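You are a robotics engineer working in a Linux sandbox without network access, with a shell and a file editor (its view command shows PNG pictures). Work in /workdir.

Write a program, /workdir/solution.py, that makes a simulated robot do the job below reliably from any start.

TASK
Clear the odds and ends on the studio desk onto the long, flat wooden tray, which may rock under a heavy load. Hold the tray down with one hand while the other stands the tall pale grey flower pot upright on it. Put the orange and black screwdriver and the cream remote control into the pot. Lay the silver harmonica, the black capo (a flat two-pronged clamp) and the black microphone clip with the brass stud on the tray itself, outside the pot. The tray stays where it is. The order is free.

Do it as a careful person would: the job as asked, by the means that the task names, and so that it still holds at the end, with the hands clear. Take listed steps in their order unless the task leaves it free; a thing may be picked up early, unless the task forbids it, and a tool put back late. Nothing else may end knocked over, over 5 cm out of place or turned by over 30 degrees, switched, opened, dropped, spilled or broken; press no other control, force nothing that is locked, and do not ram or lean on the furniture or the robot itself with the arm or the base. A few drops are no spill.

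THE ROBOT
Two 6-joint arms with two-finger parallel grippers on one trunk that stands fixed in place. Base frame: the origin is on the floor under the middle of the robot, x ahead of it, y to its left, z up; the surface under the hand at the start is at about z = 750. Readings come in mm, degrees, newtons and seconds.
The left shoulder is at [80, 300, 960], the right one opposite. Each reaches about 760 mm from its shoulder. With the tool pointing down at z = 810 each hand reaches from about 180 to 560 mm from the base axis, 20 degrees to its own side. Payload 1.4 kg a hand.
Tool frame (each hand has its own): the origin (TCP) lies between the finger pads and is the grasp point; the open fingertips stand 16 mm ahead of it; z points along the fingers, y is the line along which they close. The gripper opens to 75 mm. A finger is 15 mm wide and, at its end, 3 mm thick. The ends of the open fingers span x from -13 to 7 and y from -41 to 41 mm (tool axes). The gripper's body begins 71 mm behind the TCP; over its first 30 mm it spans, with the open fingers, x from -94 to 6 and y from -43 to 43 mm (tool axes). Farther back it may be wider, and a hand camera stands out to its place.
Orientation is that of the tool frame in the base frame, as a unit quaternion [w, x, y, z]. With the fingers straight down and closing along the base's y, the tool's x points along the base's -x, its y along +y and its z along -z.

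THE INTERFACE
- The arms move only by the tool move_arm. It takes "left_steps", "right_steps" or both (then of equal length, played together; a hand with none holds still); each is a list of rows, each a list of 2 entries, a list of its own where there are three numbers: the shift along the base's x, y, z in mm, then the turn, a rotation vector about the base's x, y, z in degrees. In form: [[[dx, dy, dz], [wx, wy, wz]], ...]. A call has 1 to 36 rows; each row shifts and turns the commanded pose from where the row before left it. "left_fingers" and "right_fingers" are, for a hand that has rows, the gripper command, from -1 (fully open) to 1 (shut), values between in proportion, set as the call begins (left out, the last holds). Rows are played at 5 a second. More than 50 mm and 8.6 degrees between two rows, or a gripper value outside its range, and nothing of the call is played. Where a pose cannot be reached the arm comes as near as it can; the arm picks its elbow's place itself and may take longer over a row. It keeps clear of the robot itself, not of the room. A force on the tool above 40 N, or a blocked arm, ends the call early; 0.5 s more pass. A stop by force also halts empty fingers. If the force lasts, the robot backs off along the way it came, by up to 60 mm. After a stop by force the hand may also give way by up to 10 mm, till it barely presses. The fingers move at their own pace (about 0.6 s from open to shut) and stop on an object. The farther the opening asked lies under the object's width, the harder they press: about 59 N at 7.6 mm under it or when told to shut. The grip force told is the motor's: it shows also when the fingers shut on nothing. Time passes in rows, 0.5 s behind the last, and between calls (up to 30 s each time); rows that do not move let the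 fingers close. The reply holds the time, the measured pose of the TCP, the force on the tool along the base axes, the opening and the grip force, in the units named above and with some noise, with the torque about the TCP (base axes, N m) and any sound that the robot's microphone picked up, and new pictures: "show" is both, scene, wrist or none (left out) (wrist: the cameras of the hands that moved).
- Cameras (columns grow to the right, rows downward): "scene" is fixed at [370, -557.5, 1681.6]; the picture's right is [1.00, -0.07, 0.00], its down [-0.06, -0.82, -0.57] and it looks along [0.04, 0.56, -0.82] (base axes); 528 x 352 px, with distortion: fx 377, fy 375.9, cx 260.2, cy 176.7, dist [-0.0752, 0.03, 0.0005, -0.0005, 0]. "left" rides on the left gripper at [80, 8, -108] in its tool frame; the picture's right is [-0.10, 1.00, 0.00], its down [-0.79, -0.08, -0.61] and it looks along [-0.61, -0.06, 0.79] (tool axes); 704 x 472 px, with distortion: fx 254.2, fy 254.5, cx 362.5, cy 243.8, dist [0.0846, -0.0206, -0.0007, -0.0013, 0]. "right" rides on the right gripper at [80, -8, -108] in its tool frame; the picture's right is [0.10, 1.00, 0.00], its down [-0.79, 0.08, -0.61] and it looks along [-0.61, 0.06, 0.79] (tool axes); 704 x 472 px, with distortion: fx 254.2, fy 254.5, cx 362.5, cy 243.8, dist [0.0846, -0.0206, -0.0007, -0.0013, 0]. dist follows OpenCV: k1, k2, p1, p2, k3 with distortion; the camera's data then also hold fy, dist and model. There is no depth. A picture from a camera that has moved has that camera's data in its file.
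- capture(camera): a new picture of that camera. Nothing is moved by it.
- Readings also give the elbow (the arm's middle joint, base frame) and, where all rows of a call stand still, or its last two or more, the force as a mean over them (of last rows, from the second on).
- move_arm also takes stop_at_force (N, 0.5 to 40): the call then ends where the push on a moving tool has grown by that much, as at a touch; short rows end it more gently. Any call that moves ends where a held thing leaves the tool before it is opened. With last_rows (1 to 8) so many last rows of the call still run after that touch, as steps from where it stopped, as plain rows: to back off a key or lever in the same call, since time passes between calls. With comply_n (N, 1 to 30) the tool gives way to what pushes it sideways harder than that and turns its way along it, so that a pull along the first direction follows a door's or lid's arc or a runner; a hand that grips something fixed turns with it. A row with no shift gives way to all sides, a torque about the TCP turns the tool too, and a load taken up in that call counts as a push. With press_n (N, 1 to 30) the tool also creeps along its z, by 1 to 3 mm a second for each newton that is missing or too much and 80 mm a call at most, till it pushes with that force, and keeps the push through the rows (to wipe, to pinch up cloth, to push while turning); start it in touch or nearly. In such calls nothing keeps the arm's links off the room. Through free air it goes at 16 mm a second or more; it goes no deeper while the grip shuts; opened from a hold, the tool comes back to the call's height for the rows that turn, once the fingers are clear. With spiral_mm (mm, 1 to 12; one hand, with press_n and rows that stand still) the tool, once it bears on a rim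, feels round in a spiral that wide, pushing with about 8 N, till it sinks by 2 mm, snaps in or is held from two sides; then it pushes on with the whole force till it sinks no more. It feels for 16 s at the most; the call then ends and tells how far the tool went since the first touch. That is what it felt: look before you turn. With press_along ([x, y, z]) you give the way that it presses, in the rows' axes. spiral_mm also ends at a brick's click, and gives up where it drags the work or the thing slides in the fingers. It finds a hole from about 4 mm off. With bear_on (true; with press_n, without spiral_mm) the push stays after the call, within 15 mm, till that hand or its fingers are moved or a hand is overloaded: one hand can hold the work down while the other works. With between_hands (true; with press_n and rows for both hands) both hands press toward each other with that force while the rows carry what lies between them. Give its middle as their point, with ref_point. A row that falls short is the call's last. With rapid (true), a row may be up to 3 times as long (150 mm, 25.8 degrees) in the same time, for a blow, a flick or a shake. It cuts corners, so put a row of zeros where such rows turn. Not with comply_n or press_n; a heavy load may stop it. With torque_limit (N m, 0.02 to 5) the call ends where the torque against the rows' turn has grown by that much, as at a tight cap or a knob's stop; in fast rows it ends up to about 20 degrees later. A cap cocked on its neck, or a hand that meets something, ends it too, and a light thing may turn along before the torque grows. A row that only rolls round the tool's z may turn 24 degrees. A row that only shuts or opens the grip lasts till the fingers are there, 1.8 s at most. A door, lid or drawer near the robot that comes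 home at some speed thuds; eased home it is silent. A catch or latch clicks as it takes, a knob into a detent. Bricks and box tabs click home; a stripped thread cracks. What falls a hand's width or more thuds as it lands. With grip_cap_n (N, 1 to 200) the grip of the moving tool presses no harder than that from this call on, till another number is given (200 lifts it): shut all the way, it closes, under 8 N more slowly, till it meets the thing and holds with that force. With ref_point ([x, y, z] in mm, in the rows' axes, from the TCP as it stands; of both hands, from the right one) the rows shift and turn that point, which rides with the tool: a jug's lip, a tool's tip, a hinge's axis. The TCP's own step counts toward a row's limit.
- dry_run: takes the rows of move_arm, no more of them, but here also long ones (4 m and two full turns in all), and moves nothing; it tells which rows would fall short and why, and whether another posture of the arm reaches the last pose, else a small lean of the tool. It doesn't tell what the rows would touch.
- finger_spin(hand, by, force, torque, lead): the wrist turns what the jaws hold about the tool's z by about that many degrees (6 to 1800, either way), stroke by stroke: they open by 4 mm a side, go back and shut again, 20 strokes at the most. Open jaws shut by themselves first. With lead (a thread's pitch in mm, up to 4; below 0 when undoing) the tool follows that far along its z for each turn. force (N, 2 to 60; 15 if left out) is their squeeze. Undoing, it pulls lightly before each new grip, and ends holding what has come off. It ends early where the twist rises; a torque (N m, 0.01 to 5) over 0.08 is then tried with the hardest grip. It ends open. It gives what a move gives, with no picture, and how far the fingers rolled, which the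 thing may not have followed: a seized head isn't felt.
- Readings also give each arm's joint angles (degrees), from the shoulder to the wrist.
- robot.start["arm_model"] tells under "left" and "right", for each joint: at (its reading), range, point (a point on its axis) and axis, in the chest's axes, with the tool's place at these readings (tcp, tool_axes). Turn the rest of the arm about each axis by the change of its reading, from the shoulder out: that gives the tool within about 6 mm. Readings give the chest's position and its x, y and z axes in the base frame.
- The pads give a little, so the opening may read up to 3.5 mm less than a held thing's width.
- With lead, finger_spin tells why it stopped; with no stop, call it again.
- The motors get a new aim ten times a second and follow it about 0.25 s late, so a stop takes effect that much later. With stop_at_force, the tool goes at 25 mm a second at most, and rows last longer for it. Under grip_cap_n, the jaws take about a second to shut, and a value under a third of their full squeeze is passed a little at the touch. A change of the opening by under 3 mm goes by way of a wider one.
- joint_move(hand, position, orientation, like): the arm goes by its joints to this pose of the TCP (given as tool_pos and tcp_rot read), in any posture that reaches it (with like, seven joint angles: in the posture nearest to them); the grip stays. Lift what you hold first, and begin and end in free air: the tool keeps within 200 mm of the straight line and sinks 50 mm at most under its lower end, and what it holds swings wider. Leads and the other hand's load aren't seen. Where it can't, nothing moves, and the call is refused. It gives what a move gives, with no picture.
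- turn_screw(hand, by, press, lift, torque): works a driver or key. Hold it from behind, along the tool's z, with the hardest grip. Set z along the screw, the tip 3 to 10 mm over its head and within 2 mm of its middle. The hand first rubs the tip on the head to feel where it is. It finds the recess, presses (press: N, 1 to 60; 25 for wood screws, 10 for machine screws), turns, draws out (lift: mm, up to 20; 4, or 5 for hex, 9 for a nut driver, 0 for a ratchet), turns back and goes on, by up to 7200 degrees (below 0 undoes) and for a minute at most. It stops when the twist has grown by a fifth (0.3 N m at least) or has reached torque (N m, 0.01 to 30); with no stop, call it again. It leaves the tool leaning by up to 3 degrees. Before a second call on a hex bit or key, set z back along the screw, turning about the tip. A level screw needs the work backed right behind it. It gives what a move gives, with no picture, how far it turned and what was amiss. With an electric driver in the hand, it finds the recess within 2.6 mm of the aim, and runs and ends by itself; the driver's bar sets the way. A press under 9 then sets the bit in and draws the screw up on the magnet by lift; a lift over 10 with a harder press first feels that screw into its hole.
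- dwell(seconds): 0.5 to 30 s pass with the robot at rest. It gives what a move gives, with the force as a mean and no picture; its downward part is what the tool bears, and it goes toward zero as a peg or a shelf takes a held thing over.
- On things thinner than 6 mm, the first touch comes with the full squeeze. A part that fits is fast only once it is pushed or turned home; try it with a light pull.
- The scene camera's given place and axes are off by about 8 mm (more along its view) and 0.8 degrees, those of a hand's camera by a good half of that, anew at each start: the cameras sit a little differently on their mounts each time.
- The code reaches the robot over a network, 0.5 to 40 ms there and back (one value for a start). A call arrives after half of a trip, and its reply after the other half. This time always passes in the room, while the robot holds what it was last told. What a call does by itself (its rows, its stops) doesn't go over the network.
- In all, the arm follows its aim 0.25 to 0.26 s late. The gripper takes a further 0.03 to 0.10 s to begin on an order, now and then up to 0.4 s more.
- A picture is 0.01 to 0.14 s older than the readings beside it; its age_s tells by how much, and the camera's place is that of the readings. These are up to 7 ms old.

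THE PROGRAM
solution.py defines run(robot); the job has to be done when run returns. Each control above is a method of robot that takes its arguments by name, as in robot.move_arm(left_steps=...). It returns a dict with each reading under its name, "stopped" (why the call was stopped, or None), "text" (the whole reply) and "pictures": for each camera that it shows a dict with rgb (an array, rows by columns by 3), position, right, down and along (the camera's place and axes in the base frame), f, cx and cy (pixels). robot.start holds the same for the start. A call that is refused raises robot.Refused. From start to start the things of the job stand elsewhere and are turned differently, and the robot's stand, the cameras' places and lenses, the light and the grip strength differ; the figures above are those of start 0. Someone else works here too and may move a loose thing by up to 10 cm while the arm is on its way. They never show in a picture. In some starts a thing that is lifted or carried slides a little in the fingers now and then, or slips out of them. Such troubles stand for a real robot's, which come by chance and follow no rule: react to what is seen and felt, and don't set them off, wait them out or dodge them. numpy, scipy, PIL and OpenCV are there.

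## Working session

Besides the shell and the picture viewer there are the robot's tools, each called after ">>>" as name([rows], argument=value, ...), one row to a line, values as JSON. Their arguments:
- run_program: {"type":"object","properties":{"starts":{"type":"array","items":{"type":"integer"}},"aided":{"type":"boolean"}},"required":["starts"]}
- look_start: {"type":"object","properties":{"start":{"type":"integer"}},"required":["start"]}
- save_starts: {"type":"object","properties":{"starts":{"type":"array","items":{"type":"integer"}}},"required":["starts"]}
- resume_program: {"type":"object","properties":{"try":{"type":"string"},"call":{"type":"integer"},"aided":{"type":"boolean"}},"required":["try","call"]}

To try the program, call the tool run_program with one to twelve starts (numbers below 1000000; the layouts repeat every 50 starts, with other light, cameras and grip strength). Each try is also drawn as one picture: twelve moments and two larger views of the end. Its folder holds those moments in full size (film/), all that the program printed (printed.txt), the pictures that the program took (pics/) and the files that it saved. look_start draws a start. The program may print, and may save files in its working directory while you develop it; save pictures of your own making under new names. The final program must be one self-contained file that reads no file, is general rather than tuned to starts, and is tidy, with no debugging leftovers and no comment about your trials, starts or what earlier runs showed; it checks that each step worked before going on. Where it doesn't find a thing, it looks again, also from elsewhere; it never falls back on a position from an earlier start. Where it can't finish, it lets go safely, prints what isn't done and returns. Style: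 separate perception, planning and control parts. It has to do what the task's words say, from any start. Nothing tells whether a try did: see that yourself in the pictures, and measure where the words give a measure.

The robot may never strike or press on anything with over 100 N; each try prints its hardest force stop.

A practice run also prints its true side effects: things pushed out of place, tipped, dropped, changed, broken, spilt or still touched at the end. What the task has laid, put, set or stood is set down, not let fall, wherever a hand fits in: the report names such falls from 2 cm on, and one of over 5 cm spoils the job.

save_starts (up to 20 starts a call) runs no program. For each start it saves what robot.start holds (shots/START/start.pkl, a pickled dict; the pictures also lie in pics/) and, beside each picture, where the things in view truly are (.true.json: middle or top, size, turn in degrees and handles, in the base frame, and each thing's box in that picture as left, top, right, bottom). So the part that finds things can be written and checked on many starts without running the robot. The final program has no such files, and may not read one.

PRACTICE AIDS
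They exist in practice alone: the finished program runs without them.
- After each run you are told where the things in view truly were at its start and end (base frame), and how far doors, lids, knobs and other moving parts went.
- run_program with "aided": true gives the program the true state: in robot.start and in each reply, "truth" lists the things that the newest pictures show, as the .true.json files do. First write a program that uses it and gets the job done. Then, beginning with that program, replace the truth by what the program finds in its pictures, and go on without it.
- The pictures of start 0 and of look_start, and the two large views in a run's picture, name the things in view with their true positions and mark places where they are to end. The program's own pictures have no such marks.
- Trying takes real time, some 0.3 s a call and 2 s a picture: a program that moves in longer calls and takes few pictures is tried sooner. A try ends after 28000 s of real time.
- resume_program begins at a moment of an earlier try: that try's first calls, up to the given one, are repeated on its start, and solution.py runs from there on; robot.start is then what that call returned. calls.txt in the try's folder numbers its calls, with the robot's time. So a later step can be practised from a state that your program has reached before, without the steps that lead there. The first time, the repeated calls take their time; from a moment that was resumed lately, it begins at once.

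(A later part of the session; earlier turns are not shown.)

```bash
cd /workdir && cat parts/a_geom.py parts/b_view.py
```

```text
import copy
import itertools

import cv2
import numpy as np
from scipy.ndimage import gaussian_filter1d
from scipy.sparse.csgraph import dijkstra
from scipy.spatial.transform import Rotation

# =============================================================================
# Geometry: poses are 4 x 4 matrices in the base frame, in mm and degrees
# =============================================================================

DESK = 750.0
SIGN = {"left": 1, "right": -1}
OTHER = {"left": "right", "right": "left"}
JOINT_LOW = np.array([-140.0, -80, 30, -84, 8, -114])
JOINT_HIGH = np.array([165.0, 110, 168, 84, 172, 114])
UPPER_ARM, FOREARM, FOREARM_BEND = 264.0, np.hypot(60, 245), np.arctan2(60, 245)
WRIST_LINK, WRIST_TO_TCP = 74.0, np.array([44.0, 0, 166.2])
UP = np.array([0.0, 0, 1])


def turn(axis, degrees):
    """Rotation matrices about the x (0), y (1) or z (2) axis."""
    a = np.radians(np.asarray(degrees, float))
    i, j = (axis + 1) % 3, (axis + 2) % 3
    R = np.zeros(a.shape + (3, 3))
    R[..., axis, axis] = 1
    R[..., i, i] = R[..., j, j] = np.cos(a)
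    R[..., j, i], R[..., i, j] = np.sin(a), -np.sin(a)
    return R


def from_rotvec(degrees):
    degrees = np.array(degrees, float)
    return Rotation.from_rotvec(degrees.reshape(-1, 3), degrees=True).as_matrix().reshape(degrees.shape + (3,))


def to_rotvec(R):
    return Rotation.from_matrix(R.reshape(-1, 3, 3)).as_rotvec(degrees=True).reshape(R.shape[:-1])


def pose(position, R=np.eye(3)):
    position = np.asarray(position, float)
    T = np.zeros(np.broadcast_shapes(position.shape[:-1], R.shape[:-2]) + (4, 4))
    T[..., :3, :3], T[..., :3, 3], T[..., 3, 3] = R, position, 1
    return T


def apply(T, points):
    return np.asarray(points, float) @ np.swapaxes(T[..., :3, :3], -1, -2) + T[..., None, :3, 3]


def shifted(T, by):
    return pose(T[..., :3, 3] + by, T[..., :3, :3])


def nudged(T, twist):
    """The pose shifted by twist[:3] and turned about its own origin by twist[3:]."""
    return pose(T[..., :3, 3] + twist[..., :3], from_rotvec(twist[..., 3:]) @ T[..., :3, :3])


def twist_between(A, B):
    return np.concatenate([B[..., :3, 3] - A[..., :3, 3], to_rotvec(B[..., :3, :3] @ np.swapaxes(A[..., :3, :3], -1, -2))], -1)


def tool_axes(yaw, lean=0.0, tilt=0.0):
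    """Fingers down, leant about their closing line, tilted across it and turned about the vertical."""
    return turn(2, yaw) @ turn(0, tilt) @ turn(1, -np.asarray(lean, float)) @ np.diag([-1.0, 1, -1])


def inverse_kinematics(side, T):
    """Joint angles for tool poses; a pose out of reach gets a stretched elbow, which is out of range."""
    s, R = SIGN[side], T[..., :3, :3]
    wrist = T[..., :3, 3] - R @ WRIST_TO_TCP - [60, 300 * s, 960]
    swing = np.degrees(np.arctan2(wrist[..., 1], wrist[..., 0]))
    R = turn(2, -swing) @ R
    pitch = np.arctan2(R[..., 0, 2], R[..., 2, 2]) % (2 * np.pi)
    out = np.hypot(wrist[..., 0], wrist[..., 1]) - 20 - WRIST_LINK * np.sin(pitch)
    up = wrist[..., 2] - WRIST_LINK * np.cos(pitch)
    bend = np.arccos(np.clip((out ** 2 + up ** 2 - UPPER_ARM ** 2 - FOREARM ** 2) / (2 * UPPER_ARM * FOREARM), -1, 1))
    shoulder = np.arctan2(out, up) - np.arctan2(FOREARM * np.sin(bend), UPPER_ARM + FOREARM * np.cos(bend))
    elbow = bend + FOREARM_BEND
    return np.degrees(np.stack([-s * np.radians(swing), shoulder, elbow, pitch - shoulder - elbow,
                                np.pi / 2 + s * np.arcsin(np.clip(R[..., 1, 2], -1, 1)),
                                -s * np.arctan2(R[..., 1, 0], R[..., 1, 1])], -1))


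def joint_margin(q):
    return np.minimum(q - JOINT_LOW, JOINT_HIGH - q).min(-1)


def arm_chain(side, q):
    """The tool's pose, and a point and the direction of each joint's axis."""
    s, q = SIGN[side], np.asarray(q, float)
    base = turn(2, -s * q[..., 0])
    upper = base @ turn(1, q[..., 1])
    fore = upper @ turn(1, q[..., 2])
    link = fore @ turn(1, q[..., 3])
    hand = link @ turn(0, s * (90 - q[..., 4]))
    tool = hand @ turn(2, -s * q[..., 5])
    foot = np.broadcast_to([60.0, 300 * s, 960], q.shape[:-1] + (3,))
    shoulder = foot + base[..., 0] * 20
    elbow = shoulder + upper[..., 2] * UPPER_ARM
    flex = elbow + fore @ [-60.0, 0, 245]
    wrist = flex + link[..., 2] * WRIST_LINK
    points = np.stack([foot, shoulder, elbow, flex, wrist, wrist], -2)
    axes = np.stack([-s * base[..., 2], base[..., 1], base[..., 1], base[..., 1], -s * link[..., 0], -s * tool[..., 2]], -2)
    return pose(wrist + tool @ WRIST_TO_TCP, tool), points, axes


def forward_kinematics(side, q):
    return arm_chain(side, q)[0]


def straight_line(A, B, step=10.0):
    """Poses from A to B, both included, at most step mm and half as many degrees apart."""
    twist = twist_between(A, B)
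    n = int(max(np.linalg.norm(twist[:3]), 2 * np.linalg.norm(twist[3:])) / step) + 1
    return nudged(A, np.linspace(0, 1, n + 1)[:, None] * twist)


def box_corners(x, y, z):
    return np.array([[a, b, c] for a in x for b in y for c in z], float)


def arm_spheres(side, q):
    """Centres and radii of spheres that cover the arm from the elbow to the gripper's body and camera."""
    T, points, axes = arm_chain(side, q)
    elbow, flex, wrist = points[..., 2, :], points[..., 3, :], points[..., 4, :]
    motor = SIGN[side] * axes[..., 4, :]
    links = [elbow + f * (flex - elbow) for f in (0, 0.3, 0.55, 0.8, 1)] + [wrist, wrist + 45 * motor, wrist + 80 * motor]
    links.append(flex + 0.45 * (wrist - flex) + 50 * motor)
    hand = apply(T, [[-44, 0, -115], [-44, 0, -145], [-44, 0, -180], [5, 0, -112], [30, 0, -114], [55, 0, -114], [82, 0, -113]])
    radii = np.array([55, 58, 52, 46, 46, 38, 44, 44, 40, 36, 36, 36, 12, 12, 13, 22], float)
    return np.concatenate([np.stack(links, -2), hand], -2), radii


def read_pose(reply, side):
    w, x, y, z = reply[side + "_tcp_rot"]
    return pose(reply[side + "_tool_pos"], Rotation.from_quat([x, y, z, w]).as_matrix())


# =============================================================================
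# Perception: pictures, and the calibration of the hands on the tray's edges
# =============================================================================

TRAY_HALF = np.array([75.6, 220.0])
BOARD, LIP, LIP_WIDTH = DESK + 8, DESK + 14.5, 22.0
DESK_THICKNESS = 23.0
TRAY_TINT = 0.3


def flat_pose(place, z=DESK):
    """The pose of (x, y, yaw) on a level surface."""
    place = np.asarray(place, float)
    return pose(np.concatenate([place[..., :2], np.full(place.shape[:-1] + (1,), z)], -1), turn(2, place[..., 2]))


def grid(xs, ys, z=0.0):
    x, y = np.meshgrid(xs, ys, indexing="ij")
    return np.stack([x, y, np.full(x.shape, z)], -1)


def bell(x, width):
    return np.exp(-0.5 * (x / width) ** 2)


class View:
    """One picture of a hand camera.

    tint is log(blue / red) above that of the desk's wood and light is log(brightness) above the
    wood's; shadows hardly change the tint. error is the twist from the hand's reading to its true pose.
    """

    def __init__(self, reply, side):
        self.side, self.lens = side, reply["pictures"][side]
        self.reading, self.width = read_pose(reply, side), reply[side + "_width"]
        self.q = inverse_kinematics(side, self.reading)
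        axes = np.array([self.lens["right"], self.lens["down"], self.lens["along"]]).T
        self.given_mount = np.linalg.inv(self.reading) @ pose(self.lens["position"], Rotation.from_matrix(axes).as_matrix())
        self.mount, self.error, self.own_error = self.given_mount, np.zeros(6), np.zeros(6)
        colour = np.log(cv2.GaussianBlur(self.lens["rgb"].astype(np.float32), (0, 0), 0.8) + 6)
        self.tint, self.light = colour[..., 2] - colour[..., 0], colour[..., 1].copy()
        self.other_arm = OTHER[side], read_pose(reply, OTHER[side])
        self.edges = None
        self.mask_robot()

    def camera(self, error=None):
        return nudged(self.reading, self.error if error is None else error) @ self.mount

    def project(self, points, camera=None):
        """Pixels of points; those behind or far beside the camera land outside the picture."""
        camera, lens = self.camera() if camera is None else camera, self.lens
        local = (points - camera[..., None, :3, 3]) @ camera[..., :3, :3]
        depth = np.maximum(local[..., 2], np.hypot(local[..., 0], local[..., 1]) / 2.2 + 1e-6)
        x, y = local[..., 0] / depth, local[..., 1] / depth
        k1, k2, p1, p2 = lens["dist"][:4]
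        r = x * x + y * y
        radial = 1 + k1 * r + k2 * r * r
        return np.stack([lens["cx"] + lens["f"] * (x * radial + 2 * p1 * x * y + p2 * (r + 2 * x * x)),
                         lens["cy"] + lens["fy"] * (y * radial + 2 * p2 * x * y + p1 * (r + 2 * y * y))], -1)

    def trace(self, height):
        """For each pixel, where its ray meets a level plane."""
        lens, camera = self.lens, self.camera()
        matrix = np.array([[lens["f"], 0, lens["cx"]], [0, lens["fy"], lens["cy"]], [0, 0, 1]])
        pixels = np.moveaxis(np.indices(self.tint.shape, np.float32)[::-1], 0, -1)
        rays = cv2.undistortPoints(pixels.reshape(-1, 1, 2), matrix, np.array(lens["dist"], float)).reshape(pixels.shape)
        rays = rays @ camera[:3, :2].T + camera[:3, 2]
        return camera[:3, 3] + rays * (height - camera[2, 3]) / np.minimum(rays[..., 2:], -1e-3)

    def edge_distances(self):
        """For each of eight directions, how far each pixel is from an edge that runs that way."""
        slopes = np.array([np.gradient(cv2.GaussianBlur(image, (0, 0), 0.9)) for image in (self.light, 0.8 * self.tint)])
        down, right = np.where((slopes[0] ** 2).sum(0) > (slopes[1] ** 2).sum(0), *slopes)
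        edges = cv2.Canny(np.int16(1000 * right), np.int16(1000 * down), 8, 16, L2gradient=True) > 0
        angle = np.degrees(np.arctan2(right, -down))
        ways = [edges & (abs((angle - way + 90) % 180 - 90) < 20) for way in np.arange(0, 180, 22.5)]
        return np.stack([cv2.distanceTransform(np.uint8(~way), cv2.DIST_L2, 3) for way in ways])

    @staticmethod
    def sample(image, pixels):
        pixels = np.atleast_2d(pixels).astype(np.float32)
        flat = pixels.reshape(-1, pixels.shape[-2], 2)
        return cv2.remap(image, flat, None, cv2.INTER_LINEAR).reshape(pixels.shape[:-1])

    def mask_robot(self):
        """usable is 0 where the hand's own gripper or the other arm is in the way."""
        self.usable = np.ones(self.tint.shape, np.float32)
        w = self.width / 2
        parts = [np.array([[9, s * (w - 2), 19], [9, s * (w + 5), 19], [-16, s * (w - 2), 16], [-60, s * (w - 3), -20], [10, s * (w + 18), -25],
                           [10, s * (w + 29), -60], [10, s * (w - 3), -60], [-94, s * (w - 3), -60], [10, s * (w + 25), -76]]) for s in (-1, 1)]
        parts.append(box_corners((14, -90), (-52, 52), (-62, -130)))
        for part in parts:
            cv2.fillConvexPoly(self.usable, cv2.convexHull(self.project(part, self.mount).astype(np.int32)), 0)
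        self.usable[:4] = 0
        side, T = self.other_arm
        centres, radii = arm_spheres(side, inverse_kinematics(side, T))
        centres = np.vstack([centres, apply(T, [[-5, 0, -10], [-40, 0, -65]])])
        camera = self.camera()
        for centre, radius in zip(centres, np.r_[radii, 45, 75] + 12):
            if (centre - camera[:3, 3]) @ camera[:3, 2] > 0.3 * np.linalg.norm(centre - camera[:3, 3]):
                cv2.fillConvexPoly(self.usable, cv2.convexHull(self.project(centre + radius * BALL).astype(np.int32)), 0)


BALL = box_corners((-1, 0, 1), (-1, 0, 1), (-1, 0, 1))
BALL = BALL / np.maximum(np.linalg.norm(BALL, axis=1, keepdims=True), 1)


# A finger's outline as the hand's camera sees it, along its back and its front: x, y beyond half the opening, z.
FINGER_EDGES = np.array([[[0, 1.0, 15], [-2.5, 0.8, 13.5], [-5, 0.6, 12], [-10, 0.8, 8], [-16, 0.5, 0], [-22, 1.3, -4], [-28, 1.9, -9]],
                         [[5, 4.7, 14], [5, 5.4, 10], [5, 6.3, 5], [5, 7.1, 0], [5, 8.2, -6], [5, 9.7, -12], [5, 12.3, -18]]])


def camera_mount(views):
    """Where the camera truly sits on the hand, from where its pictures show the dark, open fingers."""
    first, half = views[0], np.mean([view.width for view in views]) / 2
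    edges = np.stack([(FINGER_EDGES + [0, half, 0]) * [1, sign, 1] for sign in (-1, 1)])
    outward = np.array([[1, -1], [-1, 1]])[..., None, None] * np.array([0, 1, 0])
    images = [np.log(cv2.GaussianBlur(view.lens["rgb"][..., 0].astype(np.float32), (0, 0), 0.7) + 20) for view in views]
    shift = np.zeros(3)
    for step, count, gap in ((1.0, 12, 1.6), (0.2, 7, 0.6)):
        steps = step * np.arange(-count, count + 1)
        shifts = shift + box_corners(steps, steps, 2 * steps)
        mounts = first.given_mount @ pose(shifts)
        outside, inside = (first.project((edges + sign * gap * outward).reshape(-1, 3), mounts) for sign in (1, -1))
        scores = sum(np.tanh(2 * (View.sample(image, outside) - View.sample(image, inside))).mean(1) for image in images)
        shift = shifts[np.argmax(scores - ((shifts / [60, 60, 120]) ** 2).sum(1))]
    return first.given_mount @ pose(shift)


def error_basis(side, q):
    """How unknown offsets of the arm's joints, its stand and its tool move the tool, each by its usual size: 6 x 15."""
    T, points, axes = arm_chain(side, q)
    tcp, R = T[..., None, :3, 3], T[..., :3, :3]
    unit, none = np.broadcast_to(np.eye(3), R.shape), np.zeros(R.shape)
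    shifts = [np.radians(np.cross(axes, tcp - points)), np.radians(np.cross(unit, tcp - points[..., :1, :])), unit, none]
    turns = [axes, unit, none, np.swapaxes(R, -1, -2)]
    sizes = np.array([0.7, 0.7, 1, 2.5, 2.5, 2.5] + [0.6] * 3 + [12] * 3 + [0.6] * 3)
    return np.swapaxes(np.concatenate([np.concatenate(shifts, -2), np.concatenate(turns, -2)], -1), -1, -2) * sizes


class Calibration:
    """Estimates the tray's place, the desk's front edge and both arms' errors from all pictures so far."""

    OFFSETS = 15
    SCENE_SPREAD = np.array([100.0, 100, 20, 100])
    VIEW_SPREAD = np.array([1.4, 1.4, 1.4, 0.22, 0.22, 0.22])

    def __init__(self, views):
        self.views, self.lip_side = list(views), -1
        self.offsets = {side: np.zeros(self.OFFSETS) for side in SIGN}
        self.mounts, self.wood_tint, places = {}, {}, []
        for side in SIGN:
            own = [v for v in views if v.side == side]
            self.mounts[side] = camera_mount(own)
            self.wood_tint[side] = np.median([np.percentile(self.desk_samples(v, v.tint), 15) for v in own])
            for view in own:
                self.prepare(view)
            places.append(self.first_fix(own))
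        self.scene = np.append(np.mean(places, 0), 0.0)
        self.scene[3] = self.scene[0] - TRAY_HALF[0] - 27
        for side, place in zip(SIGN, places):
            for view in views:
                if view.side == side:
                    true_pose = flat_pose(self.tray) @ np.linalg.inv(flat_pose(place)) @ nudged(view.reading, view.error)
                    view.error = twist_between(view.reading, true_pose)
        self.refine(self.views, (16, 12, 8), with_desk=False)
        self.find_lip()
        self.find_desk_edge()
        self.refine(self.views, (8, 5, 3, 3))

    @property
    def tray(self):
        return self.scene[:3]

    @staticmethod
    def desk_samples(view, image):
        pixels = view.project(grid(np.arange(350, 640, 8.0), np.arange(-500, 400, 8.0), DESK))
        return view.sample(image, pixels)[view.sample(view.usable, pixels) > 0.9]

    def prepare(self, view):
        view.mount, view.error = self.mounts[view.side], self.error(view.side, view.q)
        view.mask_robot()
        view.tint -= self.wood_tint[view.side]
        tint, light = self.desk_samples(view, view.tint), self.desk_samples(view, view.light)
        wood = (tint > -0.1) & (tint < TRAY_TINT + 0.05)
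        view.light -= np.median((light - tint)[wood]) if wood.sum() > 30 else np.percentile(view.light, 75)

    def first_fix(self, views):
        """Fits the tray's patch in one arm's pictures with a common error, from no knowledge of its place."""
        inside = grid(np.array([-65, -35, 0, 35, 65]), np.linspace(-210, 210, 15), BOARD - DESK).reshape(-1, 3)
        around = np.vstack([grid([-87, 87], np.linspace(-220, 220, 22)).reshape(-1, 3), grid(np.linspace(-70, 70, 8), [-232, 232]).reshape(-1, 3)])
        maps = []
        for view in views:
            lit = (view.light > -0.7) * view.usable
            tray, desk = bell(view.tint - TRAY_TINT, 0.08) * lit, bell(view.tint, 0.1) * lit
            maps.append([cv2.GaussianBlur(m.astype(np.float32), (0, 0), 2.5) for m in (tray - 0.4 * view.usable, desk - tray)])
        random, scale = np.random.default_rng(0), np.array([50, 50, 5, 5, 2.5, 2.5])
        mean, cov = np.array([450.0, -10, 0, 0, 0, 0]), np.diag(scale ** 2)
        for _ in range(22):
            trials = random.multivariate_normal(mean, cov, 400)
            errors, T = np.c_[np.zeros((400, 2)), trials[:, 3:], np.zeros(400)], flat_pose(trials[:, :3])
            score = -0.3 * ((trials[:, 3:] / scale[3:]) ** 2).sum(1)
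            for view, (tray, edge) in zip(views, maps):
                camera = view.camera(errors)
                score += view.sample(tray, view.project(apply(T, inside), camera)).sum(1)
                score += view.sample(edge, view.project(apply(T, around), camera)).sum(1)
            best = trials[np.argsort(-score)[:40]]
            mean, cov = best.mean(0), 0.35 * cov + 0.8 * np.cov(best.T)
        for view in views:
            view.error = np.r_[0, 0, mean[3:], 0]
        return mean[:3]

    def outline(self, scene, eye):
        """Points on the tray's and the desk's edges as seen from eye, and the direction across each edge."""
        T = flat_pose(scene[:3], 0.0)
        local_eye = (eye - T[:3, 3]) @ T[:3, :3]
        long, short = np.arange(-210, 211, 7.0), np.arange(-45, 71, 5.0) * -self.lip_side
        points, inward = [], []
        for sign in (-1, 1):
            top = LIP if sign == self.lip_side else BOARD
            height = top if sign * local_eye[0] < TRAY_HALF[0] else top - 3.5
            points += [grid([sign * TRAY_HALF[0]], long, height)[0], grid(short, [sign * TRAY_HALF[1]], BOARD)[:, 0]]
            inward += [np.tile([-sign, 0, 0], (len(long), 1)), np.tile([0, -sign, 0], (len(short), 1))]
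        points, inward = apply(T, np.vstack(points)), np.vstack(inward) @ T[:3, :3].T
        front = grid([scene[3]], np.arange(-500, 501, 10.0), DESK if eye[0] > scene[3] else DESK - DESK_THICKNESS)[0]
        is_desk = np.r_[np.zeros(len(points), bool), np.ones(len(front), bool)]
        return np.vstack([points, front]), np.vstack([inward, np.tile([-1, 0, 0], (len(front), 1))]), is_desk

    def measure(self, view, reach, with_desk):
        """Looks for the edges within reach pixels; keeps what they tell as normal equations."""
        eye = view.camera()[:3, 3]
        points, across, is_desk = self.outline(self.scene, eye)
        pixels = view.project(points)
        along = view.project(points + np.cross(across, UP)) - pixels
        along /= np.linalg.norm(along, axis=1, keepdims=True) + 1e-9
        normal = along[:, ::-1] * [-1, 1]
        normal *= np.sign(((view.project(points + across) - pixels) * normal).sum(1))[:, None]
        steps = np.arange(-reach - 4, reach + 4.1, 0.5)
        line = pixels[:, None] + steps[:, None] * normal[:, None]
        profile = np.mean([view.sample(view.tint, line + k * along[:, None]) for k in (-2, 0, 2)], 0)
        before, after = np.roll(profile, 7, 1), np.roll(profile, -7, 1)
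        plausible = (before < 0.2) & (after > 0.17) & ((after < 0.42) | is_desk[:, None]) & (abs(steps) <= reach)
        slope = gaussian_filter1d(profile, 2.0, axis=1, order=1) * 2
        rows = np.arange(len(points))
        k = np.clip(np.argmax(slope * plausible, 1), 1, len(steps) - 2)
        a, b, c = slope[rows, k - 1], slope[rows, k], slope[rows, k + 1]
        found = pixels + normal * (steps[k] + 0.25 * np.clip((a - c) / np.minimum(a - 2 * b + c, -1e-9), -2, 2))[:, None]
        good = plausible[rows, k] & (b > 0.025) & (b >= np.maximum(a, c)) & (view.sample(view.usable, found) > 0.9)
        good &= ~is_desk | (with_desk and abs(eye[0] - self.scene[3]) > 8)
        state = np.r_[view.error, self.scene]

        def misses(x):
            return ((view.project(self.outline(x[6:], eye)[0][good], view.camera(x[:6])) - found[good]) * normal[good]).sum(1)

        miss = misses(state)
        J = np.array([misses(state + 0.01 * d) - miss for d in np.eye(10)]).T * 100
        weight = 1 / (1 + (5 * miss / reach) ** 2) / (4 * max(0.4, reach / 8) ** 2)
        view.edges = J.T @ (weight[:, None] * J), J.T @ (weight * (J @ state - miss))

    def solve(self):
        k, n = self.OFFSETS, len(self.views)
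        size = 4 + 2 * k + 6 * n
        A, b, maps = np.eye(size), np.zeros(size), []
        known = np.r_[np.zeros(6), self.scene]
        for i, view in enumerate(self.views):
            M, first = np.zeros((10, size)), 4 + k * (view.side == "right")
            M[6:, :4] = np.diag(self.SCENE_SPREAD)
            M[:6, first:first + k] = error_basis(view.side, view.q)
            M[:6, 4 + 2 * k + 6 * i:][:, :6] = np.diag(self.VIEW_SPREAD)
            H, g = view.edges
            A += M.T @ H @ M
            b += M.T @ (g - H @ known)
            maps.append(M)
        for M in maps[:2]:  # the readings of the first two pictures tie down the frame's x and y
            A += M[:2].T @ M[:2]
        x = np.linalg.solve(A, b)
        self.scene = self.scene + self.SCENE_SPREAD * x[:4]
        self.offsets = {"left": x[4:4 + k], "right": x[4 + k:4 + 2 * k]}
        for view, M, own in zip(self.views, maps, x[4 + 2 * k:].reshape(n, 6)):
            view.error, view.own_error = M[:6] @ x, own * self.VIEW_SPREAD

    def refine(self, views, reaches, with_desk=True):
        for reach in reaches:
            for view in views:
                self.measure(view, reach, with_desk)
            self.solve()

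    def row_means(self, points_for, image_of):
        """The mean of an image's values along each row of a grid of points, over all views."""
        total = count = 0
        for view in self.views:
            pixels = view.project(points_for(view))
            usable = view.sample(view.usable, pixels)
            total, count = total + usable * view.sample(image_of(view), pixels), count + usable
        return total.sum(1) / (count.sum(1) + 1e-6)

    def find_lip(self):
        """The foot of the tray's lip shows as a dark line."""
        darkness = []
        for sign in (-1, 1):
            band = grid(sign * (TRAY_HALF[0] - np.arange(10.0, 36)), np.arange(-190, 191, 5.0), BOARD - DESK + 3)
            light = self.row_means(lambda v: apply(flat_pose(self.tray), band), lambda v: v.light)
            darkness.append(np.median(light) - light.min())
        self.lip_side = -1 if darkness[0] > darkness[1] else 1

    def find_desk_edge(self):
        """The desk begins where the wood does; a camera in front of it sees its face as well."""
        xs = self.tray[0] - TRAY_HALF[0] + np.arange(-130.0, 0)
        band = grid(xs, self.tray[1] + np.arange(-400, 401, 10.0), DESK)
        wood = self.row_means(lambda v: band - DESK_THICKNESS * UP * (band[..., :1] > v.camera()[0, 3]),
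                              lambda v: (v.tint < 0.2).astype(np.float32))
        self.scene[3] = xs[np.argmin(np.cumsum(wood - 0.5))]

    def add(self, view):
        self.prepare(view)
        self.views.append(view)
        self.refine([view], (14, 9, 5, 3))

    def error(self, side, q):
        """The twist from the reading to the true pose, with what pictures from near postures showed besides."""
        near = [v for v in self.views if v.side == side]
        weights = bell(np.linalg.norm(np.array([v.q for v in near]) - q[..., None, :], axis=-1), 18)
        besides = weights @ np.array([v.own_error for v in near]) / (weights.sum(-1, keepdims=True) + 0.2)
        return error_basis(side, q) @ self.offsets[side] + besides

    def joints(self, side, T):
        """The joint readings at which the tool truly has these poses."""
        q = inverse_kinematics(side, T)
        for _ in range(2):
            q = inverse_kinematics(side, nudged(T, -self.error(side, q)))
        return q
```

```bash
cd /workdir && cat parts/c_things.py
```

```text
# =============================================================================
# Perception: the things, found by matching their shapes and colours in the pictures
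# =============================================================================

POT_HEIGHT, POT_RADIUS, POT_FOOT, POT_WALL, POT_FLOOR = 185.0, 73.0, 60.0, 8.0, 9.0
CIRCLE = turn(2, np.arange(0, 360, 15.0))[..., 0]


def rod(start, end, radius):
    """Corners of a round bar."""
    start, end = np.array(start, float), np.array(end, float)
    across = np.linalg.svd((end - start)[None])[2][1:]
    ring = radius * CIRCLE[::2, :2] @ across
    return np.vstack([start + ring, end + ring])


def along_edges(corners):
    """Points on the lines from the first half of a part's corners to the second half."""
    return np.linspace(*np.split(corners, 2), 7).reshape(-1, 3)


def capo_parts(hand):
    parts = [("black", box_corners((10, 18), (-35, 27), (0, 12))), ("black", rod((21, -34, 6), (21, 31, 6), 5)),
             ("black", rod((-24, 31, 6), (24, 31, 6), 5)), ("black", rod((-7, 27, 6), (-19, -31, 6), 4.5)),
             ("metal", rod((-7, 27, 6), (-7, 27, 13), 6))]
    return [(look, corners * [1, hand, 1]) for look, corners in parts]


def clip_parts(roll):
    """A tube that is open on one side, with the stud on its wall."""
    arc = turn(0, np.linspace(130, 410, 11))[..., 1]
    walls = [np.vstack([radius * arc[k:k + 3] + [x, 0, 0] for x in (-27.5, 27.5) for radius in (14, 17.5)]) for k in range(0, 10, 2)]
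    parts = [("black", wall) for wall in walls] + [("warm", rod((0, -17, 0), (0, -34, 0), 7.5))]
    return [(look, corners @ turn(0, roll).T + [0, 0, 17]) for look, corners in parts]


# For each thing the ways it can lie; each is a list of convex parts (look, corners) over the origin.
SHAPES = {
    "pot": [[("grey", np.vstack([POT_FOOT * CIRCLE, POT_RADIUS * CIRCLE + POT_HEIGHT * UP]))]],
    "screwdriver": [[("metal", rod((-10, 0, 15), (102, 0, 13), 3)), ("warm", rod((-101, 0, 15), (-88, 0, 15), 14)),
                     ("warm", rod((-32, 0, 15), (-11, 0, 15), 13)), ("black", rod((-88, 0, 15), (-32, 0, 15), 16))]],
    "clip": [clip_parts(0), clip_parts(-60)],
    "capo": [capo_parts(1), capo_parts(-1)],
    "remote": [[("cream", box_corners((-55, 55), (-17, 17), (0, 11)))]],
    "harmonica": [[("metal", box_corners((-51, 51), (-14, 14), (0, 20)))]],
    "tablet": [[("teal", box_corners((-48, 48), (-102, 102), (4, 5)) @ turn(1, -42).T + 59 * UP)]],
}
UPRIGHT = ("pot", "tablet")
CELL = 2.0
PLAN_ORIGIN = np.array([250.0, -640])
PLAN = grid(PLAN_ORIGIN[0] + CELL * np.arange(280), PLAN_ORIGIN[1] + CELL * np.arange(620))


def ramp(x, low, high):
    return np.clip((x - low) / (high - low), 0, 1)


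def fill(image, pixels, value):
    cv2.fillConvexPoly(image, cv2.convexHull(np.round(pixels * 8).astype(np.int32)), value, shift=3)


def plan_pixels(points):
    return (points[..., 1::-1] - PLAN_ORIGIN[::-1]) / CELL


def plan_cell(points):
    return tuple(np.clip(np.round((points[..., k] - PLAN_ORIGIN[k]) / CELL), 0, PLAN.shape[k] - 1).astype(int) for k in (0, 1))


def on_tray(tray, points, margin=0.0):
    return (abs((points[..., :2] - tray[:2]) @ turn(2, tray[2])[:2, :2]) < TRAY_HALF - margin).all(-1)


def ground_under(tray, points):
    return np.where(on_tray(tray, points), BOARD, DESK)


class Thing:
    """A thing that lies at place (x, y, yaw) on a surface of height ground."""

    def __init__(self, name, parts, place, ground, quality=0.0):
        self.name, self.parts, self.place, self.ground, self.quality = name, parts, np.array(place, float), ground, quality
        self.pose = flat_pose(self.place, ground)
        self.solids = [apply(self.pose, corners) for _, corners in parts]
        self.looks = ["ground"] + sorted({look for look, _ in parts})

    def at(self, place, ground=None):
        return Thing(self.name, self.parts, place, self.ground if ground is None else ground, self.quality)


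class Sight:
    """A view with its pixels sorted by look, each from 0 to 1, and with its edges."""

    def __init__(self, view, tray, front):
        self.view, self.camera, self.usable = view, view.camera(), view.usable.copy()
        below = view.trace(DESK)
        self.over_desk = (below[..., 0] > front).astype(np.float32)
        board = on_tray(tray, below, -1) | on_tray(tray, view.trace(LIP - 3), -1)
        tint, light = view.tint, view.light - np.float32(0.25) * board
        pale = np.maximum(board, 0.85 * ramp(light, -0.05, 0.2))  # the tray's wood, and glare on the desk
        neutral = ramp(tint, 0.15 + 0.22 * pale, 0.35 + 0.12 * pale)
        dark, warm = ramp(-light, 0.45, 0.95), ramp(-tint, 0.1, 0.3)
        wood = (1 - neutral) * (1 - dark) * (1 - warm)
        self.looks = {"wood": wood, "warm": warm, "teal": ramp(tint, 0.75, 0.95),
                      "ground": (1 - neutral) * (1 - warm) * (1 - 0.25 * dark) * ramp(light, -1.7, -1.2),
                      "metal": (1 - wood) * (1 - warm) * (1 - 0.7 * ramp(tint, 0.55, 0.65) * ramp(-light, 0.1, 0.5)) * (1 - 0.4 * dark),
                      "black": np.maximum(dark * (1 - warm), neutral * ramp(-light, 0.0, 0.4)),
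                      "cream": neutral * ramp(light, -0.3, 0.1), "grey": neutral * ramp(light, -0.9, -0.5) * ramp(-tint, -0.85, -0.7)}
        self.edge_distances = view.edge_distances()
        self.looks["plain"] = ramp(tint, 0.25, 0.4) * ramp(-tint, -0.95, -0.8) * ramp(view.light, -1.5, -1.1) * ramp(self.edge_distances.min(0), -2, 2)

    def project(self, points):
        return self.view.project(points, self.camera)

    def pixels_per_mm(self, points):
        return self.view.lens["f"] / np.linalg.norm(points - self.camera[:3, 3], axis=-1)

    def hide(self, things):
        """Leaves out the pixels of things that are accounted for."""
        self.usable = self.view.usable.copy()
        for points in (along_edges(solid) for thing in things for solid in thing.solids):
            pixels = self.project(points[(points - self.camera[:3, 3]) @ self.camera[:3, 2] > 10])
            if len(pixels):
                fill(self.usable, np.vstack([pixels + d for d in 2 * CIRCLE[::6, :2]]), 0)

    def share_seen(self, thing):
        return self.view.sample(self.usable, self.project(np.vstack([along_edges(solid) for solid in thing.solids]))).mean()

    def on_edge(self, pixels, along, tolerance):
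        """How nearly each pixel lies on an edge that runs in the given direction."""
        count, rows, columns = self.edge_distances.shape
        way = np.round(np.arctan2(along[..., 1], along[..., 0]) / np.pi * count) % count
        stacked = np.stack([pixels[..., 0], np.clip(pixels[..., 1], 0, rows - 1) + way * rows], -1)
        return bell(View.sample(self.edge_distances.reshape(-1, columns), stacked), tolerance)

    def tally(self, thing, band):
        """Matching and usable pixels of the thing's outline, of the ground in a band round it, and of each of its looks."""
        outlines = [self.project(solid) for solid in thing.solids]
        scales = self.pixels_per_mm(np.array([solid.mean(0) for solid in thing.solids]))
        rim = band * int(np.clip(4.3 * scales[0], 2, 7))
        low = np.maximum(np.vstack(outlines).min(0).astype(int) - rim - 1, 0)
        high = np.minimum(np.vstack(outlines).max(0).astype(int) + rim + 2, self.usable.shape[::-1])
        counts = np.zeros((len(thing.looks) + 1, 2))
        if (high > low).all():
            window = np.s_[low[1]:high[1], low[0]:high[0]]
            labels, usable = np.zeros((high - low)[::-1], np.uint8), self.usable[window]
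            for k in np.argsort(scales):
                fill(labels, outlines[k] - low, 1 + thing.looks.index(thing.parts[k][0]))
            for contour in cv2.findContours(labels, cv2.RETR_EXTERNAL, cv2.CHAIN_APPROX_NONE)[0]:
                pixels, weights = contour[:, 0] + low, usable[contour[:, 0, 1], contour[:, 0, 0]]
                along = np.roll(pixels, 3, 0) - np.roll(pixels, -3, 0)
                counts[0] += weights @ self.on_edge(pixels, along, 1 + scales[0]), weights.sum()
            around = cv2.dilate(labels, np.ones((2 * rim + 1,) * 2, np.uint8)) > 0
            labels[around & (labels == 0) & (self.over_desk[window] > 0)] = 1
            for k, look in enumerate(thing.looks, 1):
                weights = usable[labels == k]
                counts[k] = weights @ self.looks[look][window][labels == k], weights.sum()
        return counts


def agreement(sights, thing, band=1):
    """How well the pictures bear the thing out, from 0 to 1; a wide band of ground round it counts double."""
    counts = sum(sight.tally(thing, band) for sight in sights)
    shares, sizes = np.log(0.03 + 0.97 * counts[:, 0] / (counts[:, 1] + 10)), np.sqrt(counts[2:, 1]) + 1e-6
    weights = {"pot": (0.2, 0.3, 0.7), "tablet": (0, 0, 1)}.get(thing.name, (0.3, 0.3 * min(band, 2), 0.6))
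    return np.exp(weights @ np.r_[shares[:2], sizes @ shares[2:] / sizes.sum()])


def fit(sights, thing, steps=(4, 2, 1, 0.5)):
    """The thing moved to where it agrees best with the pictures that show it."""
    seen = [(sight.share_seen(thing), sight) for sight in sights]
    sights = sorted((s for share, s in seen if share > 0.3), key=lambda s: np.linalg.norm(s.camera[:3, 3] - thing.pose[:3, 3]))[:4]
    thing = thing.at(thing.place)
    thing.quality = agreement(sights, thing) if sights else 0.0
    length = np.linalg.norm(np.vstack(thing.solids)[:, :2] - thing.place[:2], axis=1).max()
    ways = np.array([[1, 0, 0], [0, 1, 0], [0, 0, 70 / length]])[:2 if thing.name in UPRIGHT else 3] @ turn(2, thing.place[2]).T
    for step in steps if sights else ():
        for _ in range(8):
            start = thing
            for way in np.vstack([ways, -ways]):
                trial = thing.at(thing.place + step * way)
                trial.quality = agreement(sights, trial)
                thing = trial if trial.quality > thing.quality else thing
            if thing is start:
                break
    if sights and thing.name != "pot":
        thing.quality = agreement(sights, thing, 4) * max(share for share, _ in seen) ** 0.3
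    return thing


def rim_scores(sight, centres, step):
    """How well a picture shows the pot's rim at these places: two edges round a grey and plain mouth."""
    rings = np.array([POT_RADIUS + 0.5, POT_RADIUS - 5, 55, 33])[:, None, None] * CIRCLE
    rim, mouth = np.split(sight.project(centres[:, None] + rings.reshape(-1, 3)), 2, 1)
    rim_seen, mouth_seen = View.sample(sight.usable, rim), View.sample(sight.usable, mouth)
    loops = rim.reshape(len(rim), 2, -1, 2)
    along = (np.roll(loops, 1, 2) - np.roll(loops, -1, 2)).reshape(rim.shape)
    edges = sight.on_edge(rim, along, 0.8 + (0.8 + 0.6 * step) * sight.pixels_per_mm(centres)[:, None])
    plain = View.sample(sight.looks["plain"], mouth)
    return (edges * rim_seen).sum(1) / np.maximum(rim_seen.sum(1), 36) * (plain * mouth_seen).sum(1) / np.maximum(mouth_seen.sum(1), 24)


def search_rim(sight, tray, allowed):
    """The best matches for the pot's rim over the allowed cells of the plan."""
    spots, found = PLAN[::2, ::2][allowed[::2, ::2]], []
    centres = spots + (ground_under(tray, spots) + POT_HEIGHT)[:, None] * UP
    scores = rim_scores(sight, centres, 4)
    for _ in range(6):
        centre = centres[np.argmax(scores)]
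        scores[np.linalg.norm(centres - centre, axis=1) < 10] = 0
        for step in (1.6, 0.5):
            trials = centre + box_corners(*[step * np.arange(-4, 5)] * 3)
            fine = rim_scores(sight, trials, step - 0.5)
            centre = trials[np.argmax(fine)]
        found.append(Thing("pot", SHAPES["pot"][0], [*centre[:2], 0], ground_under(tray, centre), fine.max()))
    return found


def pot_contents(sight, pot):
    """Measures of what lies in the pot: the share of orange in its mouth, and of edges that cross its round inside."""
    circle = turn(2, np.arange(0, 360, 1.5))[..., 0]
    levels = [(radius, POT_FLOOR) for radius in range(12, 52, 4)] + [(52 + height / 16, height) for height in range(14, 110, 8)]
    rings = sight.project(apply(pot.pose, np.concatenate([radius * circle + height * UP for radius, height in levels]))).reshape(len(levels), -1, 2)
    along = np.roll(rings, 1, 1) - np.roll(rings, -1, 1)
    along *= 1.5 / np.linalg.norm(along, axis=-1, keepdims=True)
    steps = abs(View.sample(sight.view.light, rings + along) - View.sample(sight.view.light, rings - along))
    mouth = sight.project(apply(pot.pose, np.concatenate([radius * circle + POT_HEIGHT * UP for radius in range(4, 66, 4)])))
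    return (View.sample(sight.looks["warm"] * sight.view.usable, mouth).mean(),
            (ramp(steps, 0.06, 0.12) * (View.sample(sight.view.usable, rings) > 0.9)).mean())


def plan_view(sights, looks, heights):
    """The looks as seen from above at the given heights; steep and near views count most."""
    points = PLAN + np.asarray(heights)[..., None] * UP
    sums, total = {look: 0 for look in looks}, 0
    for sight in sights:
        rays, pixels = sight.camera[:3, 3] - points, sight.project(points)
        weight = View.sample(sight.usable, pixels) * np.clip(rays[..., 2], 0, None) ** 3 / (rays ** 2).sum(-1) ** 2.5 * 9e4
        total = total + weight
        for look in looks:
            sums[look] = sums[look] + weight * View.sample(sight.looks[look], pixels)
    return {look: ((sums[look] + 0.004) / (total + 0.01)).astype(np.float32) for look in looks}


def candidates(sights, name, parts, tray, allowed, count):
    """The likeliest places of a shape, by sliding its outline over the plan view."""
    height = {"pot": 15, "tablet": 60}.get(name, np.vstack([corners for _, corners in parts])[:, 2].mean())
    ground = ground_under(tray, PLAN)
    looks = ["ground"] + [look for look, _ in parts]
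    maps = {look: cv2.resize(image, None, fx=0.5, fy=0.5, interpolation=cv2.INTER_AREA)
            for look, image in plan_view(sights, set(looks), ground + height).items()}
    yaws = [0.0] if name in UPRIGHT else np.arange(0, 180 if len(parts) == 1 else 360, 12.0)
    scores, size = [], 62
    for yaw in yaws:
        labels = np.zeros((2 * size, 2 * size), np.uint8)
        for k, (_, corners) in enumerate(parts):
            corners = corners[corners[:, 2] < 1] if name == "pot" else corners
            fill(labels, (corners @ turn(2, yaw).T)[:, 1::-1] / CELL + size + 0.5, k + 2)
        near, far = (cv2.dilate(labels, np.ones((n, n), np.uint8)) > 0 for n in (3, 11))
        labels[far & ~near] = 1
        areas = np.array([(labels == k + 1).sum() for k in range(len(looks))]) + 1
        weights = np.r_[0.4 * (name != "tablet"), 0.6 * np.sqrt(areas[1:]) / np.sqrt(areas[1:]).sum()] / areas
        kernels = {look: sum(weights[k] * (labels == k + 1) for k in range(len(looks)) if looks[k] == look) for look in maps}
        scores.append(sum(cv2.filter2D(maps[look], -1, 4 * cv2.resize(kernels[look], (size, size), interpolation=cv2.INTER_AREA)) for look in maps))
    spots, scores, found = PLAN[::2, ::2, :2] + CELL / 2, np.array(scores) * allowed[::2, ::2], []
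    for _ in range(count):
        k, i, j = np.unravel_index(np.argmax(scores), scores.shape)
        found.append(Thing(name, parts, np.r_[spots[i, j], yaws[k]], ground[2 * i, 2 * j]))
        alike = abs((np.array(yaws) - yaws[k] + 180) % 360 - 180) < 50
        scores[np.ix_(alike, np.arange(max(i - 5, 0), min(i + 6, len(spots))), np.arange(max(j - 5, 0), min(j + 6, spots.shape[1])))] = 0
    return found


def search(sights, name, tray, allowed):
    """The best matches for a thing in the allowed cells of the plan."""
    rough = [fit(sights, thing, (4,)) for parts in SHAPES[name] for thing in candidates(sights, name, parts, tray, allowed, 4)]
    rough.sort(key=lambda thing: -thing.quality)
    return [fit(sights, thing, (2, 1, 0.5)) for thing in rough[:4]]
```

```bash
cd /workdir && cat parts/d_desk.py
```

```text
# The agreement from which a match is taken at once; DOUBT less will do where no look shows a better one.
SURE = {"pot": 0.58, "screwdriver": 0.54, "clip": 0.62, "capo": 0.63, "remote": 0.66, "harmonica": 0.61, "tablet": 0.6}
DOUBT = 0.08
CLUTTER_LEVELS = ((3, 11), (12, 21), (22, 35))

# Fixed equipment that stands taller than the clutter, from the desk's front edge (x) and the tablet's middle (y).
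EQUIPMENT = [((278, 395), (-122, 126), 35), ((297, 395), (-122, 126), 50), ((312, 395), (-122, 126), 80), ((345, 395), (-122, 126), 112),
             ((372, 900), (-900, 900), 50), ((470, 900), (-900, 900), 700), ((165, 900), (325, 900), 50), ((60, 900), (480, 900), 250),
             ((120, 900), (-900, -495), 50)]
BOOM_MICROPHONE = np.linspace([63, -500, 1089], [90, -760, 1128], 8), 36.0


class Desk:
    """What is known of the desk: the tray, the things on it and the clutter between them.

    A thing that is lost stays in things at its likeliest place, so that the arms keep clear of that.
    """

    def __init__(self, views):
        self.calibration, self.things, self.lost = Calibration(views), {}, set()
        self.wood_seen, self.other_seen = np.zeros((2, len(CLUTTER_LEVELS)) + PLAN.shape[:2], np.float32)
        sights = [self.sight(view) for view in views]
        for name in SHAPES:
            thing = self.match(name, sights)
            if not self.accept(thing):
                self.things[name] = thing
        for sight in sights:
            self.note_clutter(sight)

    @property
    def tray(self):
        return self.calibration.tray

    @property
    def front(self):
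        return self.calibration.scene[3]

    @staticmethod
    def behind_cells(sight, image):
        """What an image shows through each cell of the plan, at each of the clutter's levels."""
        rays, image = sight.camera[:3, 3] - PLAN - DESK * UP, image * sight.usable
        in_range = np.linalg.norm(rays, axis=-1) < np.minimum(3 * rays[..., 2], 480)
        return in_range * np.stack([View.sample(image, sight.project(PLAN + (DESK + level) * UP)) for level, _ in CLUTTER_LEVELS])

    def sight(self, view):
        """Sorts a picture by look; a cell is free at a height once some picture has shown wood through it."""
        sight = Sight(view, self.tray, self.front)
        self.wood_seen = np.maximum(self.wood_seen, self.behind_cells(sight, sight.looks["wood"]))
        return sight

    def found(self, but=None):
        return [thing for name, thing in self.things.items() if name != but and name not in self.lost]

    def note_clutter(self, sight):
        sight.hide(self.found())
        self.other_seen = np.maximum(self.other_seen, self.behind_cells(sight, 1 - sight.looks["wood"]))

    def likelihood(self, name):
        """For each cell, how likely a thing is there: on the desk, not amid something much wider, and on wood if it has moved."""
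        cells = (PLAN[..., 0] > self.front) & (PLAN[..., 0] < self.front + 400) & (abs(PLAN[..., 1] - self.tray[1]) < 560)
        covered = ((self.wood_seen[0] < 0.6) & ~on_tray(self.tray, PLAN)).astype(np.uint8)
        bulky = cv2.morphologyEx(covered, cv2.MORPH_OPEN, cv2.getStructuringElement(cv2.MORPH_ELLIPSE, (35, 35)))
        weights = cells * (1 - 0.15 * bulky * (name not in UPRIGHT))
        if name in self.things and self.things[name].quality > SURE[name]:
            far = np.linalg.norm(PLAN[..., :2] - self.things[name].place[:2], axis=-1) > 160
            weights = weights * (1 - 0.15 * far * covered)
        return weights

    def match(self, name, sights):
        """A thing at the place that suits the pictures best: near where it was, or else anywhere."""
        known, weights, found = self.things.get(name), self.likelihood(name), []
        for sight in sights:
            sight.hide(self.found(name))
        if name == "pot" and len(sights) == 1:
            found = search_rim(sights[0], self.tray, weights > 0)
        else:
            if known is not None:
                found = [fit(sights, known, (6, 3, 1.5, 0.7))]
            if known is None or name in self.lost or found[0].quality < SURE[name] + 0.04:
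                found += search(sights, name, self.tray, weights > 0)
        for thing in found:
            if known is None or np.linalg.norm(thing.place[:2] - known.place[:2]) > 15:
                thing.quality *= weights[plan_cell(thing.place)]
        return max(found, key=lambda thing: thing.quality)

    def accept(self, thing, doubt=0.0):
        """Takes a match for the thing's place if it is good enough, or else counts the thing as lost."""
        if thing.quality < SURE[thing.name] - doubt:
            self.lost.add(thing.name)
            return False
        self.lost.discard(thing.name)
        self.things[thing.name] = thing
        for layer in self.other_seen:
            for solid in thing.solids:
                fill(layer, plan_pixels(solid[:, None] + 6 * CIRCLE[::3]).reshape(-1, 2), 0)
        return True

    def anchor(self):
        return np.array([self.front, self.tray[1] + 52 if "tablet" in self.lost else self.things["tablet"].place[1], 0])

    def heights(self, without=()):
        """The plan of everything that stands on the desk but the pot: the height of its top in each cell."""
        heights = np.full(PLAN.shape[:2], DESK, np.float32)
        standing, square = ~on_tray(self.tray, PLAN, -2) & (PLAN[..., 0] > self.front + 12), np.ones((3, 3), np.uint8)
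        for wood, other, (_, top) in zip(self.wood_seen, self.other_seen, CLUTTER_LEVELS):
            solid = cv2.morphologyEx((standing & (wood < 0.7) & (other > 0.5)).astype(np.uint8), cv2.MORPH_OPEN, square)
            _, labels, stats, _ = cv2.connectedComponentsWithStats(cv2.morphologyEx(solid, cv2.MORPH_CLOSE, square))
            standing = (labels > 0) & (stats[labels, 4] * CELL ** 2 > 1200)
            heights[standing] = DESK + top
        lip = self.calibration.lip_side * (TRAY_HALF[0] - np.array([0, LIP_WIDTH]))
        long = (-TRAY_HALF[1], TRAY_HALF[1])
        solids = [apply(flat_pose(self.tray, 0.0), box_corners(x, long, [top])) for x, top in (((-75, 75), BOARD), (lip, LIP))]
        solids += [box_corners(x, y, [DESK + top]) + self.anchor() for x, y, top in EQUIPMENT]
        solids += [solid for name, thing in self.things.items() if name not in (*UPRIGHT, *without) for solid in thing.solids]
        for solid in solids:
            layer = np.zeros_like(heights)
            fill(layer, plan_pixels(solid), float(solid[:, 2].max()))
            heights = np.maximum(heights, layer)
        return heights
```

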